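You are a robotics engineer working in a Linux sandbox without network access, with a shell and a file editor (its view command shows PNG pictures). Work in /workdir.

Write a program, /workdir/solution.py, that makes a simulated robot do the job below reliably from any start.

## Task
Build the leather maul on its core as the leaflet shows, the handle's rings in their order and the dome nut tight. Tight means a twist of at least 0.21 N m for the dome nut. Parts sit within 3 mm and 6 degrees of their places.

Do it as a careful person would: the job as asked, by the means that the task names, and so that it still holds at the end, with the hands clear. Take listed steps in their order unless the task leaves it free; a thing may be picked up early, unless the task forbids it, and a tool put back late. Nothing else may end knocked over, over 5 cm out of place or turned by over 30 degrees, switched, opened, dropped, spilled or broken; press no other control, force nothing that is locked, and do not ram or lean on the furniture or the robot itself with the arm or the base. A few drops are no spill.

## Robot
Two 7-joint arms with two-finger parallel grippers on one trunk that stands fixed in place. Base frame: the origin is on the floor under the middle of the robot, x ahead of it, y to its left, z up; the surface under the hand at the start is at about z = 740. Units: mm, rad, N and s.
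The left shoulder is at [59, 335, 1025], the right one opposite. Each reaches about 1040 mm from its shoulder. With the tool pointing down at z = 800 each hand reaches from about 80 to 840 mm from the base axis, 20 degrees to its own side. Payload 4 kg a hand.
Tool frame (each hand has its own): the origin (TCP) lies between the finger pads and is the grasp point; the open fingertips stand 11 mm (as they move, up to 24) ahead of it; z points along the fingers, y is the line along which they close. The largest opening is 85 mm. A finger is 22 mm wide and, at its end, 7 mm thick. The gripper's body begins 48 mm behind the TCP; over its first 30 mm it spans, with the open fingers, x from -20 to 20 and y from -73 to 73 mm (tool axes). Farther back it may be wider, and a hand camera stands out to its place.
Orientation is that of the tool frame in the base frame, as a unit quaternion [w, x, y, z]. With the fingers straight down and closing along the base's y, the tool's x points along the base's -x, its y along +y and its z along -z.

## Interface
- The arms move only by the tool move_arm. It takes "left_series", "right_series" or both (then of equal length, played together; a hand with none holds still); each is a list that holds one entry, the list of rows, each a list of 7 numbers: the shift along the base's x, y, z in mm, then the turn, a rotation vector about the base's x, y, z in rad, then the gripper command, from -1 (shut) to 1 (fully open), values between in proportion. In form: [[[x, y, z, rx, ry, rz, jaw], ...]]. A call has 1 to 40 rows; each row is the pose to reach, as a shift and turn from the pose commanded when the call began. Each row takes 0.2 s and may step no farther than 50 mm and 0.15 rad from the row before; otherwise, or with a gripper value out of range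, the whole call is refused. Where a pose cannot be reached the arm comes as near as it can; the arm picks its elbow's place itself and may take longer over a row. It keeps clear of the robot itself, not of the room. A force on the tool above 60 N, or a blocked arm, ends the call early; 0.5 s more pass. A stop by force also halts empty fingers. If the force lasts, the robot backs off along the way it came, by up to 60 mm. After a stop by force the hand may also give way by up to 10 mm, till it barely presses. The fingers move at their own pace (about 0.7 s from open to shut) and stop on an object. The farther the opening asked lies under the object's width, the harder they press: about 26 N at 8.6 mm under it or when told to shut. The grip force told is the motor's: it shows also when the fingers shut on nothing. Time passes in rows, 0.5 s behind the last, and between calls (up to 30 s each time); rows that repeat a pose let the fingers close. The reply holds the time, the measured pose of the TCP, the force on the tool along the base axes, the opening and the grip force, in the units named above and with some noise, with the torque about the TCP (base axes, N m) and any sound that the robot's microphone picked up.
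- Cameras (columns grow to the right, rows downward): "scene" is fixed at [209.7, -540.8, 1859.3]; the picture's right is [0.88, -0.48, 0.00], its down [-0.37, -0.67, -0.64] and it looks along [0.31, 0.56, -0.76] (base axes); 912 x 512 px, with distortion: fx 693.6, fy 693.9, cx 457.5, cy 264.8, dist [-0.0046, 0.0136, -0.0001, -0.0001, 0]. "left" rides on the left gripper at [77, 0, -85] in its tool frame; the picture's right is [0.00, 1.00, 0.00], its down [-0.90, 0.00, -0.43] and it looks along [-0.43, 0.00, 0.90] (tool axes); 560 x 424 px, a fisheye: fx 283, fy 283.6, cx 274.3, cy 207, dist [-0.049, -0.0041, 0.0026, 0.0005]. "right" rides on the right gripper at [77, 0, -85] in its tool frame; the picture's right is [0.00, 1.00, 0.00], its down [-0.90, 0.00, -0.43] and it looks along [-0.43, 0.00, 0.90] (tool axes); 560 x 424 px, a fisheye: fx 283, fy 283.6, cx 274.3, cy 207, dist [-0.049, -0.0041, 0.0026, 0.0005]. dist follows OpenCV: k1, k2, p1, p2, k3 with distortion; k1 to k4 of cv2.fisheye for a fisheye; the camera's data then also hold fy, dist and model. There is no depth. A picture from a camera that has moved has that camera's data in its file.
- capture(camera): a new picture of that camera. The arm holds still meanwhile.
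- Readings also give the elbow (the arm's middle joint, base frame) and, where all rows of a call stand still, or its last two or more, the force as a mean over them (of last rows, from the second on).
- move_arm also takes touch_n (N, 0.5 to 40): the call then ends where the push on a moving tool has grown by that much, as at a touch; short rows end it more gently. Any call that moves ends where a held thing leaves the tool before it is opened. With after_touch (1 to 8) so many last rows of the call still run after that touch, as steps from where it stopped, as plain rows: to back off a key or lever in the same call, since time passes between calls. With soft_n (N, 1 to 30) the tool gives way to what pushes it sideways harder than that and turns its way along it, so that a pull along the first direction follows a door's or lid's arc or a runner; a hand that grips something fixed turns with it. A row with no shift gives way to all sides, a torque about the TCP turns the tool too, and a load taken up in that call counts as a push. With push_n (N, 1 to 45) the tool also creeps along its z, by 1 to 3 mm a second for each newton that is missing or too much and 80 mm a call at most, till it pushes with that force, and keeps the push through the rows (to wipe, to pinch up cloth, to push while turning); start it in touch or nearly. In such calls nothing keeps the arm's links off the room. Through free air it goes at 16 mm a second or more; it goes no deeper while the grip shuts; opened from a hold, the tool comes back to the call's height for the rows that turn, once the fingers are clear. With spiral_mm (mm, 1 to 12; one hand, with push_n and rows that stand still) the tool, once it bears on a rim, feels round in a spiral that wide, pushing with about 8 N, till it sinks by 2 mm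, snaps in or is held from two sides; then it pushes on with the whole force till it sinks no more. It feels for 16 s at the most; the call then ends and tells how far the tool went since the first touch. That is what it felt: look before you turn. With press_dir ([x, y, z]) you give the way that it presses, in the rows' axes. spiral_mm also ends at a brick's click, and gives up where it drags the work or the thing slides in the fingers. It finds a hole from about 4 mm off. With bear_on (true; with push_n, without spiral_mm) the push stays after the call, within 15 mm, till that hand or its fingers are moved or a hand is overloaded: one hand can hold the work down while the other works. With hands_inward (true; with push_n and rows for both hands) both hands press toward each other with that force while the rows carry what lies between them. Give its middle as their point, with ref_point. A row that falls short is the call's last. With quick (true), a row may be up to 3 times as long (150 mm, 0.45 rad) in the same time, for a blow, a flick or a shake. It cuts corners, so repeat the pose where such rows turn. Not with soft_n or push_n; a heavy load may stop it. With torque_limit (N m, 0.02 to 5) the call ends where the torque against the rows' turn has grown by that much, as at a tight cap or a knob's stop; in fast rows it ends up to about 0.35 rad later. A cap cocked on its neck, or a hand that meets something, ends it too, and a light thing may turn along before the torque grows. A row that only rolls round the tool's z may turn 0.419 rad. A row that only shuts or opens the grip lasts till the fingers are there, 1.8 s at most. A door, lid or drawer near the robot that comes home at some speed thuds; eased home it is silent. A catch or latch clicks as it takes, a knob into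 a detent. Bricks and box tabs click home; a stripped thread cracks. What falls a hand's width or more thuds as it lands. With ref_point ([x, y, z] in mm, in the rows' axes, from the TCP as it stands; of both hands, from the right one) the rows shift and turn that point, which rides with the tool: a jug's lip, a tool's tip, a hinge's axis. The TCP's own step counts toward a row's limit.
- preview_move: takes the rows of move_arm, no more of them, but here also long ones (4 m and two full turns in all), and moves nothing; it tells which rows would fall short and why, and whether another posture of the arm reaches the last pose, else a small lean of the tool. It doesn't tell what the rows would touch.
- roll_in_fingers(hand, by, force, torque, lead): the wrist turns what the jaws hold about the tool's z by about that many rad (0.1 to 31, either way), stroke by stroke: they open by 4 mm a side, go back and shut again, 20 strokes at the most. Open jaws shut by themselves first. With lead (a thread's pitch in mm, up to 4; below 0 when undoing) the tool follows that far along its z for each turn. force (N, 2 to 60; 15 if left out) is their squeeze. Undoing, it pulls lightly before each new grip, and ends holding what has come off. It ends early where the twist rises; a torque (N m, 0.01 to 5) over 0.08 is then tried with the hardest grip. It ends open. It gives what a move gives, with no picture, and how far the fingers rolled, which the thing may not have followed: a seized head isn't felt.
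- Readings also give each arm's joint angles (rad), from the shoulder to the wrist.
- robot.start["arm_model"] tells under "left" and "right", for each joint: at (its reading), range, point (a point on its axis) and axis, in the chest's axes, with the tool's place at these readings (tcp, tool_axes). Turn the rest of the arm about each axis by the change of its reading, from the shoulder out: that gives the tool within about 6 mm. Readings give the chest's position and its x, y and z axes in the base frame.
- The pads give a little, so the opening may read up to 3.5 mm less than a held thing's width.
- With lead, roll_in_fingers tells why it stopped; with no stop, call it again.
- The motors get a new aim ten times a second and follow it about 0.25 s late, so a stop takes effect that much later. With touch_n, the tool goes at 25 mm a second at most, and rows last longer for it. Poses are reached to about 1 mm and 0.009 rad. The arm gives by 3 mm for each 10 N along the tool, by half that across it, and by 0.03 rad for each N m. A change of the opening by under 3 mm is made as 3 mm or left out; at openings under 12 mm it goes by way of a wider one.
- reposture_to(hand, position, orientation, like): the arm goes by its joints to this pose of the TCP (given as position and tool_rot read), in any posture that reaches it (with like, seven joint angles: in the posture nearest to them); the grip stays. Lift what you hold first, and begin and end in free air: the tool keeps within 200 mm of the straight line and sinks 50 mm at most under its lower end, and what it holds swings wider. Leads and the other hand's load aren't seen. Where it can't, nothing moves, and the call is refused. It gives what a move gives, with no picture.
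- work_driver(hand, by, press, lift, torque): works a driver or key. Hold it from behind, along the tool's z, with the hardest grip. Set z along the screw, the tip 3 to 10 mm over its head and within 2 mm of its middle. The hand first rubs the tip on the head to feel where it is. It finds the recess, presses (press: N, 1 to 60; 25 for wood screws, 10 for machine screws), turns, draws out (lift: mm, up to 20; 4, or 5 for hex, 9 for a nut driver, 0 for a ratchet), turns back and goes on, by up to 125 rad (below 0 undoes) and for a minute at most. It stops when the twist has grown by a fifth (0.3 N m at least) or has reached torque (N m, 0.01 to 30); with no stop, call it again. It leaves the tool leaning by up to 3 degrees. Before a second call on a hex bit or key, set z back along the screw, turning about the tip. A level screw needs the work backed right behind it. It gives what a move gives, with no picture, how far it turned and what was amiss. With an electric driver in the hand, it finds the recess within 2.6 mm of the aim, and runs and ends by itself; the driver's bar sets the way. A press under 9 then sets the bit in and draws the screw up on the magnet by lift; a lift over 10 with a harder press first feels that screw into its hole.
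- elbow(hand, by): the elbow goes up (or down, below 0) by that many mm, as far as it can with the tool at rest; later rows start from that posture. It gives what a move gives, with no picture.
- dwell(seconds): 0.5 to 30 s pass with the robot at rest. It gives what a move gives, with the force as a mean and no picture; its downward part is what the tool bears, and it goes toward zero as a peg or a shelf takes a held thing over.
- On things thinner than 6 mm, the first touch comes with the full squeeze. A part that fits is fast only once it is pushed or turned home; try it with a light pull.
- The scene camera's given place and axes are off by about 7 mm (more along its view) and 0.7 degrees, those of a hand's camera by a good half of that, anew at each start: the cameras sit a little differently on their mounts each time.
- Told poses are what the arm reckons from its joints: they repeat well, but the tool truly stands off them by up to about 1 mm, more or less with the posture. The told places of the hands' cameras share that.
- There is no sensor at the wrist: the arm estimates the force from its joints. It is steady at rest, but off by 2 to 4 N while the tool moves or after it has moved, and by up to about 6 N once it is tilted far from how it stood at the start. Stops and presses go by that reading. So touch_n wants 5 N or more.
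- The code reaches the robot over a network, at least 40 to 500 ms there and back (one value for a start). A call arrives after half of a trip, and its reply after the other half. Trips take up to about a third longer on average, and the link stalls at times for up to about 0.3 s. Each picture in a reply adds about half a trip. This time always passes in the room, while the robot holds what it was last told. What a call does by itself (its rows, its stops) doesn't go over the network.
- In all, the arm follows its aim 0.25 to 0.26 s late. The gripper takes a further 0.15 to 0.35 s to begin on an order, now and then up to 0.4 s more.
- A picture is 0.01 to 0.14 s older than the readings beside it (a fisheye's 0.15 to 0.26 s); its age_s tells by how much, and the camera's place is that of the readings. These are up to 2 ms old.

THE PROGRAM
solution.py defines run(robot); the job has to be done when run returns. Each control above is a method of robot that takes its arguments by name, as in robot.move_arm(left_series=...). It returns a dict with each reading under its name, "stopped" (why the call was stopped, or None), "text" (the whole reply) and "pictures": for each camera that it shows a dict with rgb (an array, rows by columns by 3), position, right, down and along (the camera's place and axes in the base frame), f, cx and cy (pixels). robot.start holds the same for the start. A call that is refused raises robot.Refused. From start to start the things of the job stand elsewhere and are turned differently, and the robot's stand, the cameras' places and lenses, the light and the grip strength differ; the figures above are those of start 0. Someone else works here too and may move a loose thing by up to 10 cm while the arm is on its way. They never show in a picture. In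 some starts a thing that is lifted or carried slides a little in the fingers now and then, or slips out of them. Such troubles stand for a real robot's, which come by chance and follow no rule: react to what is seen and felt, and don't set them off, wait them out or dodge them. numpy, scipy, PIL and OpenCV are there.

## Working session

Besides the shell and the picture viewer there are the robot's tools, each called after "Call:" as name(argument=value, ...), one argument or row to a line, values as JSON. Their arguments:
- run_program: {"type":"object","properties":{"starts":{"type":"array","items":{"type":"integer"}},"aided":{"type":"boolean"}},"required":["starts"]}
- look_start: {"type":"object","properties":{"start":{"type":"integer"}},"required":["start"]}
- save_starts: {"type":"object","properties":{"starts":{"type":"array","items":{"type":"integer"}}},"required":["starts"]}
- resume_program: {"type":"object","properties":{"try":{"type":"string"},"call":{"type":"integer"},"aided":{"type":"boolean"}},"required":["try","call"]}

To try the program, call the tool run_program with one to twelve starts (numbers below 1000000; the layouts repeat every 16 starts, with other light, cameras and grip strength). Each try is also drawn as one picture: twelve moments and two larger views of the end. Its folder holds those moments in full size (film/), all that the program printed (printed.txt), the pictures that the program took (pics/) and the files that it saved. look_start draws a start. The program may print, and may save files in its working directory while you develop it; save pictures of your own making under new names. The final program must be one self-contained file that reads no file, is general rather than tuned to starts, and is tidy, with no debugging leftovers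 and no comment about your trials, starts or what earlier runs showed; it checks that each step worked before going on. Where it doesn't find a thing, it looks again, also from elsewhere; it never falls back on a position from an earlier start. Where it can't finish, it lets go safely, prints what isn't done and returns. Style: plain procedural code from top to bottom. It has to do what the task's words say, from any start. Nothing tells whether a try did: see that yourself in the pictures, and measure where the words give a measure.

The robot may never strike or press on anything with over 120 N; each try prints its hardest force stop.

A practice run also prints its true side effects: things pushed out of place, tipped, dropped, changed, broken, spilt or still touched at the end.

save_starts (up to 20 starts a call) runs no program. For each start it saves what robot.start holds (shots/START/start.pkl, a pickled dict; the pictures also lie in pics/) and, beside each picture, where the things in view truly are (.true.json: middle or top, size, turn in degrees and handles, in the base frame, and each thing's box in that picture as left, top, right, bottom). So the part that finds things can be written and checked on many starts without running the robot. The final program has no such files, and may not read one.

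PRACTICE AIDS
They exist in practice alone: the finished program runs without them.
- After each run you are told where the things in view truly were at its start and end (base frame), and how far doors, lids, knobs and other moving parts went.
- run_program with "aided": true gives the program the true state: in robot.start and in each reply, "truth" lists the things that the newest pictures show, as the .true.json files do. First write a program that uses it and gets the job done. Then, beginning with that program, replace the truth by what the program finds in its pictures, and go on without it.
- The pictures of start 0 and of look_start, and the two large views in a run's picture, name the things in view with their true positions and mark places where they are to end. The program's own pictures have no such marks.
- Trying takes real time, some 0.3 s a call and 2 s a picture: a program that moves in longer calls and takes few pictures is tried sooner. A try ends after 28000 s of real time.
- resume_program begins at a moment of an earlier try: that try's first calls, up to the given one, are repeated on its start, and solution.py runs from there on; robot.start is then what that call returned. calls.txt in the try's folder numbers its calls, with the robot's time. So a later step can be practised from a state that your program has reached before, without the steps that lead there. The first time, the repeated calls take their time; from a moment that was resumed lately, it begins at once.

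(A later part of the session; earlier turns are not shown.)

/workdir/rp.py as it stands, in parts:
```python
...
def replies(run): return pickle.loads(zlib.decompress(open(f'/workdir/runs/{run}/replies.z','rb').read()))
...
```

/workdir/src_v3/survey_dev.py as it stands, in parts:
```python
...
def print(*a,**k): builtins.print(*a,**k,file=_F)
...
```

```bash
cd /workdir; grep -h "ROLL" runs/01[5-8]_start4/dbg.txt | cut -c1-150 | head -30; cat exp/e6.py | cut -c1-200; grep -h "turn" runs/015_start4/dbg.txt | cut -c1-150 | head -54
```

```text
[1 650s] ROLL 6 0.07 rolled 3.56 the twist at the wrist rose to the torque asked for nut-pommel yaw 65.0 [587.8, 169.7, 980.5] 42.8 ['stopped', 'text'
[2 662s] ROLL -0.6 0.05 rolled 0.0 the twist at the wrist rose to the torque asked for nut-pommel yaw 65.0 [588.0, 169.9, 980.7] 43.5 ['stopped', 'tex
[3 674s] ROLL -0.6 0.1 rolled 0.0 the twist at the wrist rose to the torque asked for nut-pommel yaw 65.0 [587.8, 170.1, 980.7] 42.8 ['stopped', 'text
[4 686s] ROLL -0.6 0.15 rolled -0.02 the twist at the wrist rose to the torque asked for nut-pommel yaw 65.0 [587.7, 170.3, 980.8] 42.8 ['stopped', 't
[5 698s] ROLL -0.6 0.21 rolled 0.0 the twist at the wrist rose to the torque asked for nut-pommel yaw 66.0 [587.6, 170.4, 980.9] 42.8 ['stopped', 'tex
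[6 704s] ROLL -0.6 0.26 rolled -0.59 None nut-pommel yaw 66.0 [587.6, 170.2, 980.8] 42.8 ['stopped', 'text', 'time', 'fingers rolled', 'strokes', 'tru
[7 718s] ROLL -0.6 0.32 rolled -0.59 None nut-pommel yaw 66.0 [587.9, 170.2, 980.9] 43.3 ['stopped', 'text', 'time', 'fingers rolled', 'strokes', 'tru
[8 724s] ROLL -0.6 0.5 rolled -0.59 None nut-pommel yaw 65.0 [588.0, 170.3, 981.0] 44.4 ['stopped', 'text', 'time', 'fingers rolled', 'strokes', 'trut
[9 737s] ROLL 6 0.2 rolled 0.04 the twist at the wrist rose to the torque asked for nut-pommel yaw 66.0 [588.2, 170.4, 981.1] 43.5 ['stopped', 'text',
[10 749s] ROLL -0.6 0.05 rolled 0.0 the twist at the wrist rose to the torque asked for nut-pommel yaw 66.0 [588.2, 170.3, 981.1] 42.8 ['stopped', 'te
[11 761s] ROLL -0.6 0.1 rolled -0.02 the twist at the wrist rose to the torque asked for nut-pommel yaw 65.0 [588.2, 170.2, 981.0] 42.8 ['stopped', 't
[12 773s] ROLL -0.6 0.15 rolled 0.0 the twist at the wrist rose to the torque asked for nut-pommel yaw 65.0 [588.4, 170.2, 980.7] 42.8 ['stopped', 'te
[13 785s] ROLL -0.6 0.21 rolled 0.0 the twist at the wrist rose to the torque asked for nut-pommel yaw 66.0 [588.2, 169.9, 980.5] 42.8 ['stopped', 'te
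[14 798s] ROLL -0.6 0.26 rolled -0.02 the twist at the wrist rose to the torque asked for nut-pommel yaw 66.0 [587.9, 169.1, 980.7] 42.8 ['stopped', '
[15 810s] ROLL -0.6 0.32 rolled -0.02 the twist at the wrist rose to the torque asked for nut-pommel yaw 66.0 [587.7, 168.6, 980.6] 42.8 ['stopped', '
[16 817s] ROLL -0.6 0.5 rolled -0.59 None nut-pommel yaw 66.0 [587.6, 168.0, 980.7] 43.3 ['stopped', 'text', 'time', 'fingers rolled', 'strokes', 'tru
[17 829s] ROLL 6 0.34 rolled 0.19 the twist at the wrist rose to the torque asked for nut-pommel yaw 66.0 [588.2, 168.9, 980.6] 44.0 ['stopped', 'text
[18 840s] ROLL -0.6 0.05 rolled -0.04 the twist at the wrist rose to the torque asked for nut-pommel yaw 66.0 [588.3, 168.9, 980.7] 43.5 ['stopped', '
[19 853s] ROLL -0.6 0.1 rolled -0.02 the twist at the wrist rose to the torque asked for nut-pommel yaw 66.0 [588.3, 169.0, 980.7] 43.5 ['stopped', 't
[20 864s] ROLL -0.6 0.15 rolled -0.02 the twist at the wrist rose to the torque asked for nut-pommel yaw 65.0 [588.4, 169.2, 980.7] 42.8 ['stopped', '
[21 876s] ROLL -0.6 0.21 rolled -0.02 the twist at the wrist rose to the torque asked for nut-pommel yaw 66.0 [588.4, 168.8, 980.7] 42.8 ['stopped', '
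[22 888s] ROLL -0.6 0.26 rolled -0.02 the twist at the wrist rose to the torque asked for nut-pommel yaw 66.0 [588.5, 168.5, 980.8] 42.8 ['stopped', '
[23 903s] ROLL -0.6 0.32 rolled -0.59 None nut-pommel yaw 66.0 [588.5, 168.8, 981.0] 42.8 ['stopped', 'text', 'time', 'fingers rolled', 'strokes', 'tr
[24 909s] ROLL -0.6 0.5 rolled -0.59 None nut-pommel yaw 67.0 [589.0, 168.9, 981.3] 43.3 ['stopped', 'text', 'time', 'fingers rolled', 'strokes', 'tru
KEYS={'maul head':'head','guard':'guard','black l':'black','red l':'red','beige l':'beige','brown l':'brown','pommel':'pommel','dome':'nut'}
def kind_of(name): return next((v for k,v in KEYS.items() if k in name),None)
def sight_tipped(job,part,view): return True
def tip_over(job,part,wood=False):
    plan=plan_grasp(job,part,[-32,-25,58])
    if not plan: NOTE('no plan',part.kind);return
    grasp(job,part,plan)
    lean=job.held.lean+90 if job.held.lean<0 else job.held.lean-90
    lean=min(lean,60)
    if wood:
        for pl in wood:
            p=make_part(part.kind,bench_point(job,*pl))
            if min([np.linalg.norm((p.place-q.place)[:2]) for q in job.parts]+[99])<55: continue
            plan=plan_reach(job,np.array([rest_pose(job,job.held,p.place,h,lean) for h in headings_at(job,p)]),p)
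            if plan:
                pose,route=plan;travel(job,route);move(job,raised(pose,25),step=10);move(job,raised(pose,-1),step=3,touch_n=7);let_go(job);move(job,raised(pose,HOVER),step=15);job.parts.append(p);brea
    if job.held: put_down(job,lean)
    h=job.arm.pose[3];job.parts[-1].axis=direction(h if lean>0 else h+180) if part.axis[2]>.5 else -UP
def _run(robot):
    job = Record(robot=robot, arm=None, idle_arm=([], []), mount=np.zeros(6), top=BENCH_TOP,
                 leaflet=(170.0, 0.0), tip=None, parts=[], built=[], held=None, mishaps=0)
    job.arm, idle = find_workplace(job);park(job, idle);unwind(job);get_ready(job)
    wood=[(160,l) for l in (0,-70,70,-140,140)]+[(b,250) for b in (100,30,-40)]+[(b,-240) for b in (100,30,-40)]
    rng=np.random.default_rng(int(job.mat_colour.sum()*100))
    seen=set()
    for part in sorted(job.parts,key=lambda p:ORDER.index(p.kind)):
        try:
            onwood=(part.kind in seen) or (ORDER.count(part.kind)==1 and rng.random()<0.3);seen.add(part.kind)
            tip_over(job,part,[wood[i] for i in rng.permutation(len(wood))] if onwood else None);tend_elbow(job)
        except Mishap as m:
            NOTE('MISHAP',m)
            try: get_clear(job)
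            except Mishap as m: NOTE('MISHAP2',m);let_go(job)
    job.arm.gap=85
    for k in range(2):
        job.mishaps=k+1;look_round(job,STATIONS)
    T={}
    for e in LOG[-8:]:
        for t in e['truth']:
            if kind_of(t['name']): T[(t['name'],*np.round(np.array(t['centre'])/8))]=t
    job.parts=[make_part(kind_of(t['name']),np.array(t['centre']),direction(0) if 45<t['tilt']<135 else UP) for t in T.values()]
    for t in T.values():
        NOTE('TRUE',t)
        if t['tilt']>20:
            job.arm.gap=open_gap(kind_of(t['name']))
            try:
                if go_and_look(job,np.array(t['centre'])+rng.normal(0,6,3),200,lean=0 if rng.random()<.3 else LEAN): look(job)
            except Mishap as m: NOTE('MISHAP',m)
[2 449s]     move_arm {'touch_n': 5} | left joints allow a turn about the tool's z of: [4.189, -2.793] stopped in row 9 (left hand): the force on the 
```

```bash
cd /workdir; for r in 013_start0 014_start0 015_start4 016_start4 017_start4; do echo == $r $(wc -l < runs/$r/dbg.txt); done; grep -h "\] turn" runs/016_start4/dbg.txt | cut -c1-150 | head -54; grep -h "torque\|dome" runs/017_start4/dbg.txt | cut -c1-330 | head -24
```

```text
== 013_start0 12
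== 014_start0 12
== 015_start4 36
== 016_start4 64
== 017_start4 42
[1 649s] turn 0 j7 0.78 M [0.17, -0.04, 0.02] F [-0.4, -1.6, 0.4] gap 42.8 0.1 (-19.0, [588.0, 170.0, 965.0]) None
[2 650s] turn 0 j7 0.78 M [0.18, -0.03, 0.02] F [-0.3, -1.6, 0.4] gap 42.8 0.0 (-19.0, [588.0, 170.0, 965.0]) None
[3 652s] turn 0 j7 0.78 M [0.17, 0.04, 0.0] F [-0.6, -1.3, 1.6] gap 28.4 25.7 (-19.0, [588.0, 170.0, 965.0]) None
[4 653s] turn 0 j7 0.78 M [0.11, 0.21, 0.18] F [0.7, -1.7, 0.5] gap 28.4 26.5 (-19.0, [588.0, 170.0, 965.0]) None
[5 654s] turn 0.02 j7 0.79 M [-0.05, 0.15, 0.3] F [0.5, -0.8, -0.1] gap 28.4 25.8 (-19.0, [588.0, 170.0, 965.0]) None
[6 656s] turn 0.02 j7 0.81 M [0.02, -0.1, 0.27] F [0.1, -1.0, 1.8] gap 28.8 26.3 (-19.0, [588.0, 170.0, 965.0]) None
[7 657s] turn 0.02 j7 0.83 M [0.06, 0.13, 0.17] F [1.0, -1.0, 0.3] gap 28.8 26.0 (-19.0, [588.0, 170.0, 965.0]) None
[8 658s] turn 0.02 j7 0.85 M [-0.11, 0.0, 0.26] F [0.8, 0.0, 1.0] gap 28.8 25.5 (-19.0, [588.0, 170.0, 965.0]) None
[9 660s] turn 0.02 j7 0.87 M [-0.16, 0.32, 0.18] F [1.8, 0.2, 1.7] gap 28.8 26.1 (-19.0, [588.0, 170.0, 965.0]) None
[10 661s] turn 0.02 j7 0.88 M [-0.06, 0.2, 0.16] F [-0.2, 0.3, 2.1] gap 28.8 25.9 (-19.0, [588.0, 170.0, 965.0]) None
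[11 662s] turn 0.02 j7 0.91 M [-0.23, -0.09, 0.07] F [-0.8, 1.1, 1.7] gap 28.8 25.7 (-19.0, [588.0, 170.0, 965.0]) None
[12 663s] turn 0.02 j7 0.92 M [-0.1, -0.08, 0.01] F [-1.5, 0.8, 1.8] gap 28.8 25.7 (-19.0, [588.0, 170.0, 965.0]) None
[14 665s] turn -0.02 j7 0.92 M [-0.05, 0.04, -0.21] F [-1.3, 3.1, 2.0] gap 28.8 26.1 (-19.0, [588.0, 170.0, 965.0]) None
[15 666s] turn -0.02 j7 0.9 M [-0.07, 0.1, -0.22] F [0.1, 1.5, 1.0] gap 28.8 25.8 (-18.0, [588.0, 170.0, 965.0]) None
[16 667s] turn -0.02 j7 0.87 M [0.08, 0.01, -0.16] F [0.6, -0.4, 1.2] gap 28.8 26.1 (-18.0, [588.0, 170.0, 965.0]) None
[17 669s] turn -0.02 j7 0.86 M [0.02, 0.34, -0.13] F [0.7, -0.8, 2.5] gap 28.8 26.1 (-18.0, [588.0, 170.0, 965.0]) None
[18 670s] turn -0.02 j7 0.84 M [0.07, 0.09, -0.17] F [-1.0, 0.1, 2.7] gap 28.8 25.9 (-18.0, [588.0, 170.0, 965.0]) None
[19 671s] turn -0.02 j7 0.82 M [0.08, 0.14, -0.07] F [-0.5, -0.4, 1.8] gap 28.8 26.0 (-18.0, [588.0, 170.0, 965.0]) None
[20 672s] turn -0.02 j7 0.8 M [-0.04, 0.09, -0.12] F [0.2, 0.3, 2.1] gap 28.8 25.2 (-18.0, [588.0, 170.0, 965.0]) None
[21 674s] turn -0.02 j7 0.78 M [0.01, 0.19, -0.06] F [-0.6, -0.3, 2.9] gap 28.8 25.5 (-18.0, [588.0, 170.0, 965.0]) None
[22 675s] turn -0.02 j7 0.76 M [0.03, -0.12, -0.01] F [-2.0, 0.2, 2.2] gap 28.4 25.5 (-18.0, [588.0, 170.0, 965.0]) None
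[23 676s] turn -0.02 j7 0.75 M [0.24, 0.26, 0.02] F [-0.2, -0.5, 1.6] gap 28.4 25.2 (-18.0, [588.0, 170.0, 965.0]) None
[24 677s] turn -0.02 j7 0.73 M [0.13, 0.05, 0.03] F [-0.4, 1.1, 0.5] gap 28.4 25.6 (-18.0, [588.0, 170.0, 965.0]) None
[25 679s] turn -0.02 j7 0.71 M [-0.15, 0.17, -0.05] F [0.2, 0.4, 1.0] gap 28.0 25.6 (-18.0, [588.0, 170.0, 965.0]) None
[26 681s] turn -0.02 j7 0.7 M [-0.03, 0.11, -0.14] F [-0.8, -0.2, 0.7] gap 28.0 25.4 (-18.0, [588.0, 170.0, 965.0]) None
[27 682s] turn -0.02 j7 0.68 M [-0.16, 0.03, -0.14] F [0.1, 0.0, 0.2] gap 28.0 25.8 (-17.0, [588.0, 170.0, 965.0]) None
[29 684s] turn -0.05 j7 0.64 M [-0.26, 0.06, -0.13] F [-0.1, 1.0, 2.9] gap 28.4 25.5 (-17.0, [588.0, 170.0, 965.0]) None
[30 685s] turn -0.05 j7 0.59 M [-0.22, 0.08, -0.3] F [-0.4, 1.2, 1.9] gap 28.4 25.6 (-16.0, [588.0, 170.0, 965.0]) None
[31 686s] turn -0.05 j7 0.55 M [-0.18, 0.06, -0.11] F [0.4, 0.4, 2.2] gap 28.8 25.1 (-16.0, [588.0, 170.0, 965.0]) None
[32 688s] turn -0.05 j7 0.5 M [0.13, -0.1, -0.02] F [0.0, -1.0, 1.4] gap 28.8 26.1 (-16.0, [588.0, 170.0, 965.0]) None
[33 689s] turn -0.05 j7 0.46 M [0.06, -0.12, -0.15] F [-0.5, -0.7, 0.2] gap 28.8 25.7 (-15.0, [588.0, 170.0, 965.0]) None
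[34 690s] turn -0.05 j7 0.41 M [0.04, -0.08, -0.14] F [1.0, -0.5, -0.1] gap 28.8 26.2 (-15.0, [588.0, 170.0, 965.0]) None
[35 691s] turn -0.05 j7 0.36 M [-0.27, 0.37, 0.0] F [1.5, -0.1, 0.2] gap 28.8 25.8 (-15.0, [588.0, 170.0, 965.0]) None
[36 692s] turn -0.05 j7 0.32 M [-0.36, 0.31, 0.0] F [1.0, 0.9, 0.6] gap 28.8 26.1 (-15.0, [588.0, 170.0, 965.0]) None
[37 694s] turn -0.05 j7 0.28 M [-0.14, 0.22, 0.2] F [0.2, -0.4, 1.6] gap 28.4 25.5 (-15.0, [588.0, 170.0, 965.0]) None
[38 696s] turn -0.05 j7 0.23 M [-0.23, 0.04, 0.11] F [-0.1, 0.3, 3.5] gap 28.4 25.4 (-15.0, [588.0, 170.0, 965.0]) None
[40 697s] turn 0.05 j7 0.26 M [-0.15, 0.03, 0.38] F [0.3, 0.4, 4.3] gap 28.4 26.0 (-15.0, [588.0, 170.0, 965.0]) None
[41 698s] turn 0.05 j7 0.3 M [-0.11, 0.04, 0.32] F [1.5, 0.0, 0.0] gap 28.8 25.9 (-15.0, [588.0, 170.0, 965.0]) None
[42 700s] turn 0.05 j7 0.35 M [0.19, -0.02, 0.24] F [0.0, -0.5, 0.6] gap 28.8 26.1 (-15.0, [588.0, 170.0, 965.0]) None
[43 701s] turn 0.05 j7 0.4 M [0.0, -0.13, 0.09] F [-0.7, 0.5, 0.6] gap 28.8 26.1 (-15.0, [588.0, 170.0, 965.0]) None
[44 702s] turn 0.05 j7 0.44 M [-0.36, 0.13, 0.2] F [0.1, 1.6, 1.3] gap 28.8 25.7 (-15.0, [588.0, 170.0, 965.0]) None
[45 704s] turn 0.05 j7 0.49 M [-0.15, 0.17, 0.13] F [0.8, 0.1, 1.3] gap 28.8 25.9 (-15.0, [588.0, 170.0, 965.0]) None
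[46 705s] turn 0.05 j7 0.54 M [-0.15, 0.02, 0.11] F [-0.7, 0.8, 1.9] gap 28.8 26.1 (-15.0, [588.0, 170.0, 965.0]) None
[47 706s] turn 0.05 j7 0.59 M [-0.07, -0.08, 0.01] F [0.9, 0.4, 1.2] gap 28.4 26.5 (-15.0, [588.0, 170.0, 965.0]) None
[48 707s] turn 0.05 j7 0.63 M [-0.11, 0.27, 0.05] F [0.8, 0.2, 2.2] gap 28.0 25.7 (-15.0, [588.0, 170.0, 965.0]) None
[49 708s] turn 0.05 j7 0.67 M [-0.26, 0.1, 0.3] F [0.2, 3.6, 0.8] gap 28.0 25.5 (-15.0, [588.0, 170.0, 965.0]) None
[50 710s] turn 0.05 j7 0.71 M [-0.4, 0.18, 0.3] F [-0.6, 4.5, 1.6] gap 28.4 25.4 (-15.0, [588.0, 170.0, 965.0]) None
[51 711s] turn 0.05 j7 0.76 M [0.03, -0.07, 0.26] F [1.4, -1.1, 1.0] gap 28.8 25.5 (-15.0, [588.0, 170.0, 965.0]) None
[52 712s] turn 0.05 j7 0.8 M [0.06, 0.15, 0.14] F [-0.8, -0.7, 0.4] gap 28.8 26.6 (-15.0, [588.0, 170.0, 965.0]) None
[53 714s] turn 0.05 j7 0.85 M [-0.12, 0.03, 0.23] F [-1.6, 0.1, 1.5] gap 28.8 25.8 (-15.0, [588.0, 170.0, 965.0]) None
[54 715s] turn 0.05 j7 0.89 M [0.07, 0.06, 0.2] F [1.0, -0.9, 2.2] gap 28.8 25.5 (-15.0, [588.0, 170.0, 965.0]) None
[55 716s] turn 0.05 j7 0.94 M [-0.01, -0.08, 0.12] F [0.4, 0.0, 0.9] gap 28.8 26.0 (-15.0, [588.0, 170.0, 965.0]) None
[56 717s] turn 0.05 j7 0.98 M [-0.05, 0.19, -0.07] F [-0.1, 0.7, 2.9] gap 28.8 26.3 (-15.0, [588.0, 170.0, 965.0]) None
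[57 718s] turn 0.05 j7 1.03 M [-0.09, 0.09, 0.0] F [1.1, 0.4, 0.8] gap 28.8 25.7 (-15.0, [588.0, 170.0, 965.0]) None
[0 0s] [('brass guard', [588.0, 170.0, 842.0], 10.0, 0), ('steel pommel', [588.0, 170.0, 947.0], -84.0, 0), ('dome nut', [588.0, 170.0, 965.0], -165.0, 0)]
[1 648s]     roll_in_fingers {'hand': 'left', 'by': 5, 'lead': 1.5, 'torque': 0.07, 'force': 15} | fingers rolled: 3.491 strokes: 4 stopped: the twist at the wrist rose to the torque asked for F [-1.3, 0.3, 0.2] M [-0.06, -0.2, 0.06] gap 42.8 z [587.4, 170.2, 980.9]
[1 648s] torque 0.07
[1 648s] time: 647.9 | left_position: [587.4, 170.2, 980.9] | left_tool_rot: [-0.012, 0.953, -0.302, 0.004] | left_contact_force: [-1.3, 0.3, 0.2] | left_mean force: [-1.21, 0.03, 0.22] | left_moment: [-0.06, -0.2, 0.06] | left_finger_gap: 42.8 | left_finger_force: 0.1 | fingers rolled: 3.491 | strokes: 4 | stopped: the twist at
[1 648s] [('brass guard', [588.0, 170.0, 842.0], 10.0, 0), ('steel pommel', [588.0, 170.0, 947.0], -84.0, 0), ('dome nut', [588.0, 170.0, 965.0], -19.0, 0)]
[2 659s]     roll_in_fingers {'hand': 'left', 'by': 5, 'lead': 1.5, 'torque': 0.1, 'force': 15} | fingers rolled: 0.0 strokes: 2 stopped: the twist at the wrist rose to the torque asked for F [0.6, -0.6, 0.0] M [0.08, 0.05, 0.06] gap 42.8 z [587.4, 170.3, 981.0]
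[2 659s] torque 0.1
[2 659s] time: 659.2 | left_position: [587.4, 170.3, 981.0] | left_tool_rot: [-0.005, 0.955, -0.297, 0.001] | left_contact_force: [0.6, -0.6, 0.0] | left_mean force: [0.59, -0.58, -0.03] | left_moment: [0.08, 0.05, 0.06] | left_finger_gap: 42.8 | left_finger_force: 0.1 | fingers rolled: 0.0 | strokes: 2 | stopped: the twist at t
[2 659s] [('brass guard', [588.0, 170.0, 842.0], 11.0, 0), ('steel pommel', [588.0, 170.0, 947.0], -84.0, 0), ('dome nut', [588.0, 170.0, 965.0], -19.0, 0)]
[3 671s]     roll_in_fingers {'hand': 'left', 'by': 5, 'lead': 1.5, 'torque': 0.14, 'force': 15} | fingers rolled: 0.0 strokes: 2 stopped: the twist at the wrist rose to the torque asked for F [-0.6, 1.0, 0.3] M [-0.22, -0.03, -0.13] gap 42.8 z [587.6, 170.4, 980.9]
[3 671s] torque 0.14
[3 671s] time: 670.7 | left_position: [587.6, 170.4, 980.9] | left_tool_rot: [-0.001, 0.955, -0.297, -0.001] | left_contact_force: [-0.6, 1.0, 0.3] | left_mean force: [-0.6, 1.03, 0.28] | left_moment: [-0.22, -0.03, -0.13] | left_finger_gap: 42.8 | left_finger_force: 0.2 | fingers rolled: 0.0 | strokes: 2 | stopped: the twist at
[3 671s] [('brass guard', [588.0, 170.0, 842.0], 11.0, 0), ('steel pommel', [588.0, 170.0, 947.0], -84.0, 0), ('dome nut', [588.0, 170.0, 965.0], -19.0, 0)]
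[4 683s]     roll_in_fingers {'hand': 'left', 'by': 5, 'lead': 1.5, 'torque': 0.18, 'force': 15} | fingers rolled: 0.017 strokes: 2 stopped: the twist at the wrist rose to the torque asked for F [0.5, -0.9, 0.7] M [0.11, 0.12, 0.02] gap 42.8 z [587.5, 170.5, 980.9]
[4 683s] torque 0.18
[4 683s] time: 682.8 | left_position: [587.5, 170.5, 980.9] | left_tool_rot: [-0.001, 0.95, -0.313, -0.002] | left_contact_force: [0.5, -0.9, 0.7] | left_mean force: [0.56, -0.87, 0.65] | left_moment: [0.11, 0.12, 0.02] | left_finger_gap: 42.8 | left_finger_force: 0.0 | fingers rolled: 0.017 | strokes: 2 | stopped: the twist at 
[4 683s] [('brass guard', [588.0, 170.0, 842.0], 11.0, 0), ('steel pommel', [588.0, 170.0, 947.0], -84.0, 0), ('dome nut', [588.0, 170.0, 965.0], -19.0, 0)]
[5 705s]     roll_in_fingers {'hand': 'left', 'by': 5, 'lead': 1.5, 'torque': 0.22, 'force': 15} | fingers rolled: 0.995 strokes: 4 stopped: the twist at the wrist rose to the torque asked for F [-0.5, 0.4, -0.1] M [-0.11, -0.07, -0.05] gap 43.5 z [588.2, 168.9, 981.0]
[5 705s] torque 0.22
[5 705s] time: 704.6 | left_position: [588.2, 168.9, 981.0] | left_tool_rot: [0.001, -0.676, 0.737, 0.001] | left_contact_force: [-0.5, 0.4, -0.1] | left_mean force: [-0.56, 0.38, -0.14] | left_moment: [-0.11, -0.07, -0.05] | left_finger_gap: 43.5 | left_finger_force: 0.1 | fingers rolled: 0.995 | strokes: 4 | stopped: the twist
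[5 705s] [('brass guard', [588.0, 170.0, 842.0], 10.0, 0), ('steel pommel', [588.0, 170.0, 947.0], -84.0, 0), ('dome nut', [588.0, 170.0, 965.0], -19.0, 0)]
[6 717s]     roll_in_fingers {'hand': 'left', 'by': 5, 'lead': 1.5, 'torque': 0.26, 'force': 15} | fingers rolled: 0.0 strokes: 2 stopped: the twist at the wrist rose to the torque asked for F [0.4, -0.7, 1.4] M [0.09, 0.12, -0.02] gap 42.8 z [588.2, 168.8, 981.0]
[6 717s] torque 0.26
[6 717s] time: 716.7 | left_position: [588.2, 168.8, 981.0] | left_tool_rot: [0.0, -0.667, 0.745, 0.0] | left_contact_force: [0.4, -0.7, 1.4] | left_mean force: [0.36, -0.74, 1.33] | left_moment: [0.09, 0.12, -0.02] | left_finger_gap: 42.8 | left_finger_force: 0.1 | fingers rolled: 0.0 | strokes: 2 | stopped: the twist at the wr
```

```bash
cd /workdir; grep -h "roll_in_fingers" runs/017_start4/dbg.txt | cut -c1-215 | sed 's/roll_in_fingers//; s/the twist at the wrist//'; echo; grep -h "roll_in_fingers.*'by': 1," runs/0{19,27}*/dbg.txt | cut -c1-190 | sed 's/roll_in_fingers//; s/the twist at the wrist//'; python - <<'E'
import pickle,zlib
for s in range(32,40):
    R=pickle.loads(zlib.decompress(open(f'runs/027_start{s}/replies.z','rb').read()))
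    print(s,max(r.get('left_finger_force',0) for nm,r in R[1:]),end='; ')
E
```

```text
[1 648s]      {'hand': 'left', 'by': 5, 'lead': 1.5, 'torque': 0.07, 'force': 15} | fingers rolled: 3.491 strokes: 4 stopped:  rose to the torque asked for F [-1.3, 0.3, 0.2] M [
[2 659s]      {'hand': 'left', 'by': 5, 'lead': 1.5, 'torque': 0.1, 'force': 15} | fingers rolled: 0.0 strokes: 2 stopped:  rose to the torque asked for F [0.6, -0.6, 0.0] M [0.0
[3 671s]      {'hand': 'left', 'by': 5, 'lead': 1.5, 'torque': 0.14, 'force': 15} | fingers rolled: 0.0 strokes: 2 stopped:  rose to the torque asked for F [-0.6, 1.0, 0.3] M [-0
[4 683s]      {'hand': 'left', 'by': 5, 'lead': 1.5, 'torque': 0.18, 'force': 15} | fingers rolled: 0.017 strokes: 2 stopped:  rose to the torque asked for F [0.5, -0.9, 0.7] M [
[5 705s]      {'hand': 'left', 'by': 5, 'lead': 1.5, 'torque': 0.22, 'force': 15} | fingers rolled: 0.995 strokes: 4 stopped:  rose to the torque asked for F [-0.5, 0.4, -0.1] M 
[6 717s]      {'hand': 'left', 'by': 5, 'lead': 1.5, 'torque': 0.26, 'force': 15} | fingers rolled: 0.0 strokes: 2 stopped:  rose to the torque asked for F [0.4, -0.7, 1.4] M [0.
[7 729s]      {'hand': 'left', 'by': 5, 'lead': 1.5, 'torque': 0.3, 'force': 15} | fingers rolled: 0.035 strokes: 2 stopped:  rose to the torque asked for F [0.1, -0.5, 1.6] M [-
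[8 763s]      {'hand': 'left', 'by': 5, 'lead': 1.5, 'torque': 0.4, 'force': 15} | fingers rolled: 4.992 strokes: 4 F [-0.2, 0.4, -0.3] M [-0.15, -0.01, 0.0] gap 43.3 z [587.8, 170.3, 981.3]
[9 788s]      {'hand': 'left', 'by': 5, 'lead': 1.5, 'torque': 0.6, 'force': 60} | fingers rolled: 4.992 strokes: 3 F [-0.4, 0.3, -0.2] M [-0.04, -0.14, -0.01] gap 44.0 z [588.9, 170.5, 981.7]
[10 822s]      {'hand': 'left', 'by': 5, 'lead': 1.5, 'torque': 1.0, 'force': 60} | fingers rolled: 4.992 strokes: 3 F [0.6, -0.2, 0.9] M [0.09, 0.07, -0.07] gap 43.3 z [588.3, 170.1, 982.6]

[250 752s]      {'hand': 'left', 'by': 1, 'torque': 0.32, 'lead': 1.5} | fingers rolled: 0.017 strokes: 2 stopped:  rose to the torque asked for F [-1.0,
[265 746s]      {'hand': 'left', 'by': 1, 'torque': 0.32, 'lead': 1.5} | fingers rolled: 0.995 strokes: 1 F [1.5, -2.1, -0.4] gap 42.4 z [637.6, 169.3, 980.4]
[266 757s]      {'hand': 'left', 'by': 1, 'torque': 0.32, 'lead': 1.5} | fingers rolled: 0.017 strokes: 2 stopped:  rose to the torque asked for F [2.2, 
[248 712s]      {'hand': 'left', 'by': 1, 'torque': 0.32, 'lead': 1.5} | fingers rolled: 0.995 strokes: 1 F [1.3, 0.0, 0.1] gap 42.8 z [588.0, 169.7, 980.0]
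[249 725s]      {'hand': 'left', 'by': 1, 'torque': 0.32, 'lead': 1.5} | fingers rolled: 0.017 strokes: 2 stopped:  rose to the torque asked for F [0.6, 
[261 744s]      {'hand': 'left', 'by': 1, 'torque': 0.32, 'lead': 1.5} | fingers rolled: 0.017 strokes: 2 stopped:  rose to the torque asked for F [0.8, 
[271 770s]      {'hand': 'left', 'by': 1, 'torque': 0.32, 'lead': 1.5} | fingers rolled: 0.017 strokes: 2 stopped:  rose to the torque asked for F [0.7, 
[253 795s]      {'hand': 'left', 'by': 1, 'torque': 0.32, 'lead': 1.5} | fingers rolled: 0.017 strokes: 2 stopped:  rose to the torque asked for F [-0.7,
[324 841s]      {'hand': 'left', 'by': 1, 'torque': 0.32, 'lead': 1.5} | fingers rolled: 0.0 strokes: 2 stopped:  rose to the torque asked for F [-0.6, -
[256 805s]      {'hand': 'left', 'by': 1, 'torque': 0.32, 'lead': 1.5} | fingers rolled: 0.995 strokes: 1 F [2.1, -0.2, -0.6] gap 42.4 z [638.0, 169.6, 979.4]
[257 817s]      {'hand': 'left', 'by': 1, 'torque': 0.32, 'lead': 1.5} | fingers rolled: 0.035 strokes: 2 stopped:  rose to the torque asked for F [0.1, 
[271 873s]      {'hand': 'left', 'by': 1, 'torque': 0.32, 'lead': 1.5} | fingers rolled: 0.017 strokes: 2 stopped:  rose to the torque asked for F [-0.1,
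32 29.6; 33 29.5; 34 41.4; 35 33.5; 36 32.4; 37 31.4; 38 32.2; 39 34.7; 
```

Call:
run_program(
  starts=[40,41,42,43,44,45,46,47],
  aided=true,
)

```text
start 40: the program ran to its end; ended at 762 s after 273 calls; force stops 1, the hardest at 60 N; side effects: none; picture: runs/028_start40/film.png
truly, at the start (base frame, mm): nylon maul head middle [526.0, 51.0, 772.0], turned 54.0 degrees; brass guard middle [507.0, 239.0, 744.0], turned -157.0 degrees; black leather ring middle [569.0, -72.0, 746.0], turned 102.0 degrees; red leather ring middle [541.0, 147.0, 746.0], turned 122.0 degrees; beige leather ring middle [611.0, 59.0, 746.0], turned -31.0 degrees; brown leather ring middle [637.0, 261.0, 746.0], turned -167.0 degrees; brown leather ring middle [715.0, 358.0, 746.0], turned 138.0 degrees; beige leather ring middle [499.0, 375.0, 746.0], turned 110.0 degrees; red leather ring middle [508.0, 301.0, 746.0], turned -115.0 degrees; black leather ring middle [734.0, 197.0, 746.0], turned 55.0 degrees; steel pommel middle [449.0, -8.0, 746.0], turned -93.0 degrees; dome nut middle [686.0, 3.0, 751.0], turned -60.0 degrees; brass k type middle [488.0, -120.0, 751.0], turned -90.0 degrees; brass i type middle [488.0, -175.0, 751.0], turned -90.0 degrees; brass r type middle [568.0, -120.0, 751.0], turned -90.0 degrees; brass w type middle [648.0, -120.0, 751.0], turned -90.0 degrees
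truly, at the end (base frame, mm): nylon maul head middle [638.0, 170.0, 806.0], turned 49.0 degrees; brass guard middle [638.0, 170.0, 842.0], turned 130.0 degrees; black leather ring middle [638.0, 170.0, 935.0], turned -164.0 degrees; red leather ring middle [639.0, 170.0, 864.0], turned 77.0 degrees; beige leather ring middle [639.0, 170.0, 876.0], turned -71.0 degrees; brown leather ring middle [638.0, 170.0, 888.0], turned -44.0 degrees; brown leather ring middle [638.0, 169.0, 900.0], turned 71.0 degrees; beige leather ring middle [638.0, 170.0, 912.0], turned 19.0 degrees; red leather ring middle [638.0, 170.0, 923.0], turned 164.0 degrees; black leather ring middle [638.0, 169.0, 852.0], turned 132.0 degrees; steel pommel middle [639.0, 170.0, 947.0], turned -118.0 degrees; dome nut middle [638.0, 170.0, 965.0], turned 142.0 degrees; brass k type middle [488.0, -120.0, 751.0], turned -90.0 degrees; brass r type middle [568.0, -120.0, 751.0], turned -90.0 degrees
The maul is built and its nut is tight.

start 41: the program ran to its end; ended at 742 s after 258 calls; force stops 0; side effects: none; picture: runs/028_start41/film.png
truly, at the start (base frame, mm): nylon maul head middle [579.0, 400.0, 772.0], turned 153.0 degrees; brass guard middle [679.0, 101.0, 744.0], turned 94.0 degrees; black leather ring middle [414.0, 362.0, 746.0], turned -21.0 degrees; red leather ring middle [353.0, 164.0, 746.0], turned 122.0 degrees; beige leather ring middle [595.0, 45.0, 746.0], turned 43.0 degrees; brown leather ring middle [489.0, 378.0, 746.0], turned 78.0 degrees; brown leather ring middle [514.0, 127.0, 746.0], turned -119.0 degrees; beige leather ring middle [463.0, 202.0, 746.0], turned 134.0 degrees; red leather ring middle [376.0, 220.0, 746.0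], turned -104.0 degrees; black leather ring middle [652.0, 210.0, 746.0], turned -32.0 degrees; steel pommel middle [438.0, 16.0, 746.0], turned 104.0 degrees; dome nut middle [422.0, 129.0, 751.0], turned -112.0 degrees; brass k type middle [388.0, -70.0, 751.0], turned -90.0 degrees; brass r type middle [468.0, -70.0, 751.0], turned -90.0 degrees; brass i type middle [388.0, -125.0, 751.0], turned -90.0 degrees; brass w type middle [548.0, -70.0, 751.0], turned -90.0 degrees
truly, at the end (base frame, mm): nylon maul head middle [538.0, 220.0, 806.0], turned 144.0 degrees; brass guard middle [539.0, 220.0, 842.0], turned 142.0 degrees; black leather ring middle [538.0, 220.0, 935.0], turned -119.0 degrees; red leather ring middle [539.0, 220.0, 864.0], turned 49.0 degrees; beige leather ring middle [538.0, 220.0, 911.0], turned 96.0 degrees; brown leather ring middle [538.0, 219.0, 900.0], turned 19.0 degrees; brown leather ring middle [538.0, 220.0, 888.0], turned -127.0 degrees; beige leather ring middle [538.0, 219.0, 876.0], turned 120.0 degrees; red leather ring middle [538.0, 219.0, 923.0], turned 174.0 degrees; black leather ring middle [539.0, 220.0, 852.0], turned -85.0 degrees; steel pommel middle [538.0, 220.0, 947.0], turned 122.0 degrees; dome nut middle [538.0, 220.0, 965.0], turned -176.0 degrees; collar middle [353.0, -578.0, 748.0], turned 110.0 degrees; brass k type middle [388.0, -70.0, 751.0], turned -90.0 degrees; brass r type middle [468.0, -70.0, 751.0], turned -90.0 degrees; order box right front ear middle [380.0, -727.0, 741.0], turned to -0.0 degrees (shut 90.0, open 0.0)
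truly, parts that move: order box right front ear turns from 90 (shut) to 0 (open) degrees: -0 at the start, -0 to -0 on the way, -0 at the end
The maul is built and its nut is tight.

start 42: the program ran to its end; ended at 900 s after 306 calls; force stops 0; side effects: none; picture: runs/028_start42/film.png
truly, at the start (base frame, mm): nylon maul head middle [413.0, 367.0, 772.0], turned 28.0 degrees; brass guard middle [654.0, 172.0, 744.0], turned -166.0 degrees; black leather ring middle [342.0, 313.0, 746.0], turned -54.0 degrees; red leather ring middle [367.0, 468.0, 746.0], turned -85.0 degrees; beige leather ring middle [611.0, 428.0, 746.0], turned 8.0 degrees; brown leather ring middle [372.0, 568.0, 746.0], turned -33.0 degrees; brown leather ring middle [396.0, 119.0, 746.0], turned -127.0 degrees; beige leather ring middle [339.0, 391.0, 746.0], turned 163.0 degrees; red leather ring middle [664.0, 229.0, 746.0], turned 85.0 degrees; black leather ring middle [445.0, 225.0, 746.0], turned -19.0 degrees; steel pommel middle [675.0, 355.0, 746.0], turned 83.0 degrees; dome nut middle [328.0, 213.0, 751.0], turned -39.0 degrees; brass k type middle [388.0, 30.0, 751.0], turned -90.0 degrees; brass i type middle [388.0, -25.0, 751.0], turned -90.0 degrees; brass r type middle [468.0, 30.0, 751.0], turned -90.0 degrees; end stop middle [388.0, -118.0, 747.0], turned -90.0 degrees
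truly, at the end (base frame, mm): nylon maul head middle [538.0, 320.0, 806.0], turned -38.0 degrees; brass guard middle [538.0, 320.0, 842.0], turned -133.0 degrees; red leather ring middle [538.0, 320.0, 923.0], turned 169.0 degrees; brown leather ring middle [538.0, 320.0, 900.0], turned -101.0 degrees; brown leather ring middle [538.0, 320.0, 888.0], turned -125.0 degrees; beige leather ring middle [538.0, 320.0, 911.0], turned 68.0 degrees; red leather ring middle [538.0, 320.0, 864.0], turned 153.0 degrees; steel pommel middle [538.0, 320.0, 947.0], turned -180.0 degrees; dome nut middle [538.0, 320.0, 965.0], turned 83.0 degrees; brass k type middle [388.0, 30.0, 751.0], turned -90.0 degrees; order box right front ear middle [380.0, -627.0, 741.0], turned to -0.0 degrees (shut 90.0, open 0.0); brass r type middle [468.0, 30.0, 751.0], turned -90.0 degrees; collar middle [353.0, -478.0, 748.0], turned 110.0 degrees
truly, parts that move: order box right front ear turns from 90 (shut) to 0 (open) degrees: -0 at the start, -0 to -0 on the way, -0 at the end
The maul is built and its nut is tight.

start 43: the program ran to its end; ended at 783 s after 258 calls; force stops 0; side effects: none; picture: runs/028_start43/film.png
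truly, at the start (base frame, mm): nylon maul head middle [482.0, 557.0, 772.0], turned -93.0 degrees; brass guard middle [618.0, 152.0, 744.0], turned 142.0 degrees; black leather ring middle [653.0, 261.0, 746.0], turned 76.0 degrees; red leather ring middle [652.0, 418.0, 746.0], turned -149.0 degrees; beige leather ring middle [335.0, 144.0, 746.0], turned -35.0 degrees; brown leather ring middle [501.0, 430.0, 746.0], turned -38.0 degrees; brown leather ring middle [486.0, 114.0, 746.0], turned -94.0 degrees; beige leather ring middle [580.0, 252.0, 746.0], turned 172.0 degrees; red leather ring middle [429.0, 253.0, 746.0], turned 11.0 degrees; black leather ring middle [620.0, 311.0, 746.0], turned 132.0 degrees; steel pommel middle [410.0, 358.0, 746.0], turned -47.0 degrees; dome nut middle [494.0, 172.0, 751.0], turned 51.0 degrees; brass k type middle [388.0, 30.0, 751.0], turned -90.0 degrees; brass i type middle [388.0, -25.0, 751.0], turned -90.0 degrees; brass r type middle [468.0, 30.0, 751.0], turned -90.0 degrees; end stop middle [388.0, -118.0, 747.0], turned -90.0 degrees
truly, at the end (base frame, mm): nylon maul head middle [538.0, 319.0, 806.0], turned -116.0 degrees; brass guard middle [538.0, 321.0, 842.0], turned -144.0 degrees; black leather ring middle [538.0, 320.0, 935.0], turned 141.0 degrees; red leather ring middle [537.0, 320.0, 924.0], turned -87.0 degrees; beige leather ring middle [538.0, 320.0, 912.0], turned -84.0 degrees; brown leather ring middle [538.0, 320.0, 888.0], turned -110.0 degrees; brown leather ring middle [538.0, 319.0, 900.0], turned -68.0 degrees; beige leather ring middle [538.0, 320.0, 876.0], turned 127.0 degrees; red leather ring middle [539.0, 320.0, 864.0], turned -19.0 degrees; black leather ring middle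 [538.0, 319.0, 852.0], turned 53.0 degrees; steel pommel middle [538.0, 320.0, 947.0], turned -104.0 degrees; dome nut middle [538.0, 320.0, 965.0], turned 8.0 degrees; order box right front ear middle [380.0, -627.0, 741.0], turned to -0.0 degrees (shut 90.0, open 0.0); brass r type middle [468.0, 30.0, 751.0], turned -90.0 degrees; collar middle [353.0, -478.0, 748.0], turned 110.0 degrees
truly, parts that move: order box right front ear turns from 90 (shut) to 0 (open) degrees: -0 at the start, -0 to -0 on the way, -0 at the end
The maul is built and its nut is tight.

start 44: the program ran to its end; ended at 805 s after 256 calls; force stops 0; side effects: none; picture: runs/028_start44/film.png
truly, at the start (base frame, mm): nylon maul head middle [547.0, 382.0, 772.0], turned 145.0 degrees; brass guard middle [603.0, -49.0, 744.0], turned 45.0 degrees; black leather ring middle [515.0, 221.0, 746.0], turned -39.0 degrees; red leather ring middle [639.0, 33.0, 746.0], turned -108.0 degrees; beige leather ring middle [695.0, 272.0, 746.0], turned -85.0 degrees; brown leather ring middle [485.0, -59.0, 746.0], turned 40.0 degrees; brown leather ring middle [485.0, 119.0, 746.0], turned 138.0 degrees; beige leather ring middle [635.0, 415.0, 746.0], turned 39.0 degrees; red leather ring middle [756.0, 122.0, 746.0], turned 144.0 degrees; black leather ring middle [764.0, -38.0, 746.0], turned -145.0 degrees; steel pommel middle [767.0, 241.0, 746.0], turned 122.0 degrees; dome nut middle [535.0, 18.0, 751.0], turned -151.0 degrees; brass k type middle [488.0, -120.0, 751.0], turned -90.0 degrees; brass i type middle [488.0, -175.0, 751.0], turned -90.0 degrees; brass r type middle [568.0, -120.0, 751.0], turned -90.0 degrees; end stop middle [488.0,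 -268.0, 747.0], turned -90.0 degrees
truly, at the end (base frame, mm): nylon maul head middle [638.0, 170.0, 806.0], turned 75.0 degrees; brass guard middle [638.0, 170.0, 842.0], turned 81.0 degrees; black leather ring middle [638.0, 170.0, 852.0], turned -100.0 degrees; red leather ring middle [638.0, 170.0, 923.0], turned -102.0 degrees; beige leather ring middle [638.0, 170.0, 876.0], turned -108.0 degrees; brown leather ring middle [638.0, 171.0, 900.0], turned 109.0 degrees; brown leather ring middle [638.0, 169.0, 888.0], turned 80.0 degrees; beige leather ring middle [638.0, 170.0, 912.0], turned 5.0 degrees; red leather ring middle [638.0, 169.0, 864.0], turned 133.0 degrees; black leather ring middle [638.0, 170.0, 935.0], turned -124.0 degrees; steel pommel middle [638.0, 169.0, 947.0], turned 124.0 degrees; dome nut middle [638.0, 170.0, 965.0], turned 108.0 degrees; brass k type middle [488.0, -120.0, 751.0], turned -90.0 degrees; brass r type middle [568.0, -120.0, 751.0], turned -90.0 degrees
Not finished: the nut is on, but the pads slip before it is tight.  Still to fit: nut.

start 45: the program ran to its end; ended at 739 s after 257 calls; force stops 0; side effects: none; picture: runs/028_start45/film.png
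truly, at the start (base frame, mm): nylon maul head middle [710.0, 422.0, 772.0], turned 179.0 degrees; brass guard middle [653.0, 46.0, 744.0], turned -121.0 degrees; black leather ring middle [605.0, 116.0, 746.0], turned -147.0 degrees; red leather ring middle [659.0, 346.0, 746.0], turned 5.0 degrees; beige leather ring middle [574.0, 352.0, 746.0], turned -156.0 degrees; brown leather ring middle [414.0, 25.0, 746.0], turned -59.0 degrees; brown leather ring middle [743.0, 350.0, 746.0], turned -48.0 degrees; beige leather ring middle [537.0, 423.0, 746.0], turned -53.0 degrees; red leather ring middle [517.0, 275.0, 746.0], turned -146.0 degrees; black leather ring middle [531.0, 163.0, 746.0], turned -136.0 degrees; steel pommel middle [444.0, 150.0, 746.0], turned 179.0 degrees; dome nut middle [516.0, 221.0, 751.0], turned 174.0 degrees; brass k type middle [488.0, -70.0, 751.0], turned -90.0 degrees; brass i type middle [488.0, -125.0, 751.0], turned -90.0 degrees; brass r type middle [568.0, -70.0, 751.0], turned -90.0 degrees; end stop middle [488.0, -218.0, 747.0], turned -90.0 degrees
truly, at the end (base frame, mm): nylon maul head middle [638.0, 220.0, 806.0], turned 180.0 degrees; brass guard middle [638.0, 220.0, 842.0], turned -85.0 degrees; black leather ring middle [638.0, 220.0, 852.0], turned -117.0 degrees; red leather ring middle [638.0, 220.0, 923.0], turned 15.0 degrees; beige leather ring middle [638.0, 220.0, 876.0], turned 169.0 degrees; brown leather ring middle [638.0, 220.0, 900.0], turned -70.0 degrees; brown leather ring middle [638.0, 220.0, 888.0], turned -42.0 degrees; beige leather ring middle [638.0, 220.0, 912.0], turned -104.0 degrees; red leather ring middle [638.0, 220.0, 864.0], turned 169.0 degrees; black leather ring middle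 [638.0, 220.0, 935.0], turned -157.0 degrees; steel pommel middle [638.0, 220.0, 947.0], turned 134.0 degrees; dome nut middle [638.0, 220.0, 965.0], turned 47.0 degrees; brass k type middle [488.0, -70.0, 751.0], turned -90.0 degrees; brass r type middle [568.0, -70.0, 751.0], turned -90.0 degrees
The maul is built and its nut is tight.

start 46: the program ran to its end; ended at 807 s after 259 calls; force stops 0; side effects: none; picture: runs/028_start46/film.png
truly, at the start (base frame, mm): nylon maul head middle [590.0, 271.0, 772.0], turned -89.0 degrees; brass guard middle [373.0, 241.0, 744.0], turned 104.0 degrees; black leather ring middle [712.0, 130.0, 746.0], turned 41.0 degrees; red leather ring middle [633.0, 118.0, 746.0], turned 92.0 degrees; beige leather ring middle [414.0, 419.0, 746.0], turned 19.0 degrees; brown leather ring middle [459.0, -10.0, 746.0], turned 47.0 degrees; brown leather ring middle [464.0, 337.0, 746.0], turned -89.0 degrees; beige leather ring middle [543.0, 66.0, 746.0], turned 84.0 degrees; red leather ring middle [574.0, -48.0, 746.0], turned -18.0 degrees; black leather ring middle [443.0, 216.0, 746.0], turned 121.0 degrees; steel pommel middle [635.0, 17.0, 746.0], turned -119.0 degrees; dome nut middle [329.0, 132.0, 751.0], turned 142.0 degrees; brass k type middle [388.0, -120.0, 751.0], turned -90.0 degrees; brass r type middle [468.0, -120.0, 751.0], turned -90.0 degrees; brass i type middle [388.0, -175.0, 751.0], turned -90.0 degrees; brass w type middle [548.0, -120.0, 751.0], turned -90.0 degrees
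truly, at the end (base frame, mm): nylon maul head middle [538.0, 170.0, 806.0], turned 8.0 degrees; brass guard middle [539.0, 170.0, 842.0], turned -1.0 degrees; red leather ring middle [539.0, 170.0, 864.0], turned 61.0 degrees; beige leather ring middle [538.0, 170.0, 911.0], turned -94.0 degrees; brown leather ring middle [538.0, 170.0, 900.0], turned 80.0 degrees; brown leather ring middle [539.0, 170.0, 888.0], turned -158.0 degrees; beige leather ring middle [538.0, 170.0, 876.0], turned 113.0 degrees; red leather ring middle [538.0, 170.0, 923.0], turned 39.0 degrees; black leather ring middle [538.0, 170.0, 852.0], turned -93.0 degrees; steel pommel middle [539.0, 170.0, 947.0], turned -68.0 degrees; dome nut middle [538.0, 170.0, 965.0], turned -50.0 degrees; collar middle [353.0, -628.0, 748.0], turned 110.0 degrees; brass k type middle [388.0, -120.0, 751.0], turned -90.0 degrees; brass r type middle [468.0, -120.0, 751.0], turned -90.0 degrees; purse middle [431.0, -628.0, 749.0], turned -86.0 degrees
The maul is built and its nut is tight.

start 47: the program ran to its end; ended at 747 s after 257 calls; force stops 0; side effects: none; picture: runs/028_start47/film.png
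truly, at the start (base frame, mm): nylon maul head middle [610.0, -173.0, 772.0], turned -60.0 degrees; brass guard middle [645.0, -256.0, 744.0], turned -99.0 degrees; black leather ring middle [557.0, -393.0, 746.0], turned 56.0 degrees; red leather ring middle [792.0, -346.0, 746.0], turned -92.0 degrees; beige leather ring middle [876.0, -358.0, 746.0], turned -159.0 degrees; brown leather ring middle [776.0, -204.0, 746.0], turned 80.0 degrees; brown leather ring middle [589.0, -543.0, 746.0], turned -97.0 degrees; beige leather ring middle [849.0, -250.0, 746.0], turned -59.0 degrees; red leather ring middle [650.0, -490.0, 746.0], turned -151.0 degrees; black leather ring middle [573.0, -281.0, 746.0], turned 103.0 degrees; steel pommel middle [522.0, -431.0, 746.0], turned -50.0 degrees; dome nut middle [534.0, -317.0, 751.0], turned -3.0 degrees; brass r type middle [423.0, -522.0, 751.0], turned -135.0 degrees; brass w type middle [479.0, -578.0, 751.0], turned -135.0 degrees; brass k type middle [366.0, -465.0, 751.0], turned -135.0 degrees; brass i type middle [327.0, -504.0, 751.0], turned -135.0 degrees
truly, at the end (base frame, mm): nylon maul head middle [677.0, -367.0, 806.0], turned -80.0 degrees; brass guard middle [677.0, -367.0, 842.0], turned -110.0 degrees; black leather ring middle [678.0, -367.0, 852.0], turned -4.0 degrees; red leather ring middle [677.0, -366.0, 864.0], turned -119.0 degrees; beige leather ring middle [678.0, -366.0, 911.0], turned -150.0 degrees; brown leather ring middle [677.0, -367.0, 888.0], turned 65.0 degrees; brown leather ring middle [677.0, -366.0, 900.0], turned -90.0 degrees; beige leather ring middle [677.0, -366.0, 876.0], turned -59.0 degrees; red leather ring middle [677.0, -366.0, 923.0], turned -141.0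 degrees; black leather ring middle [677.0, -366.0, 935.0], turned 56.0 degrees; steel pommel middle [678.0, -367.0, 947.0], turned -101.0 degrees; dome nut middle [677.0, -366.0, 965.0], turned -126.0 degrees; brass k type middle [366.0, -465.0, 751.0], turned -135.0 degrees; brass r type middle [423.0, -522.0, 751.0], turned -135.0 degrees; brass w type middle [479.0, -578.0, 751.0], turned -135.0 degrees
The maul is built and its nut is tight.
```

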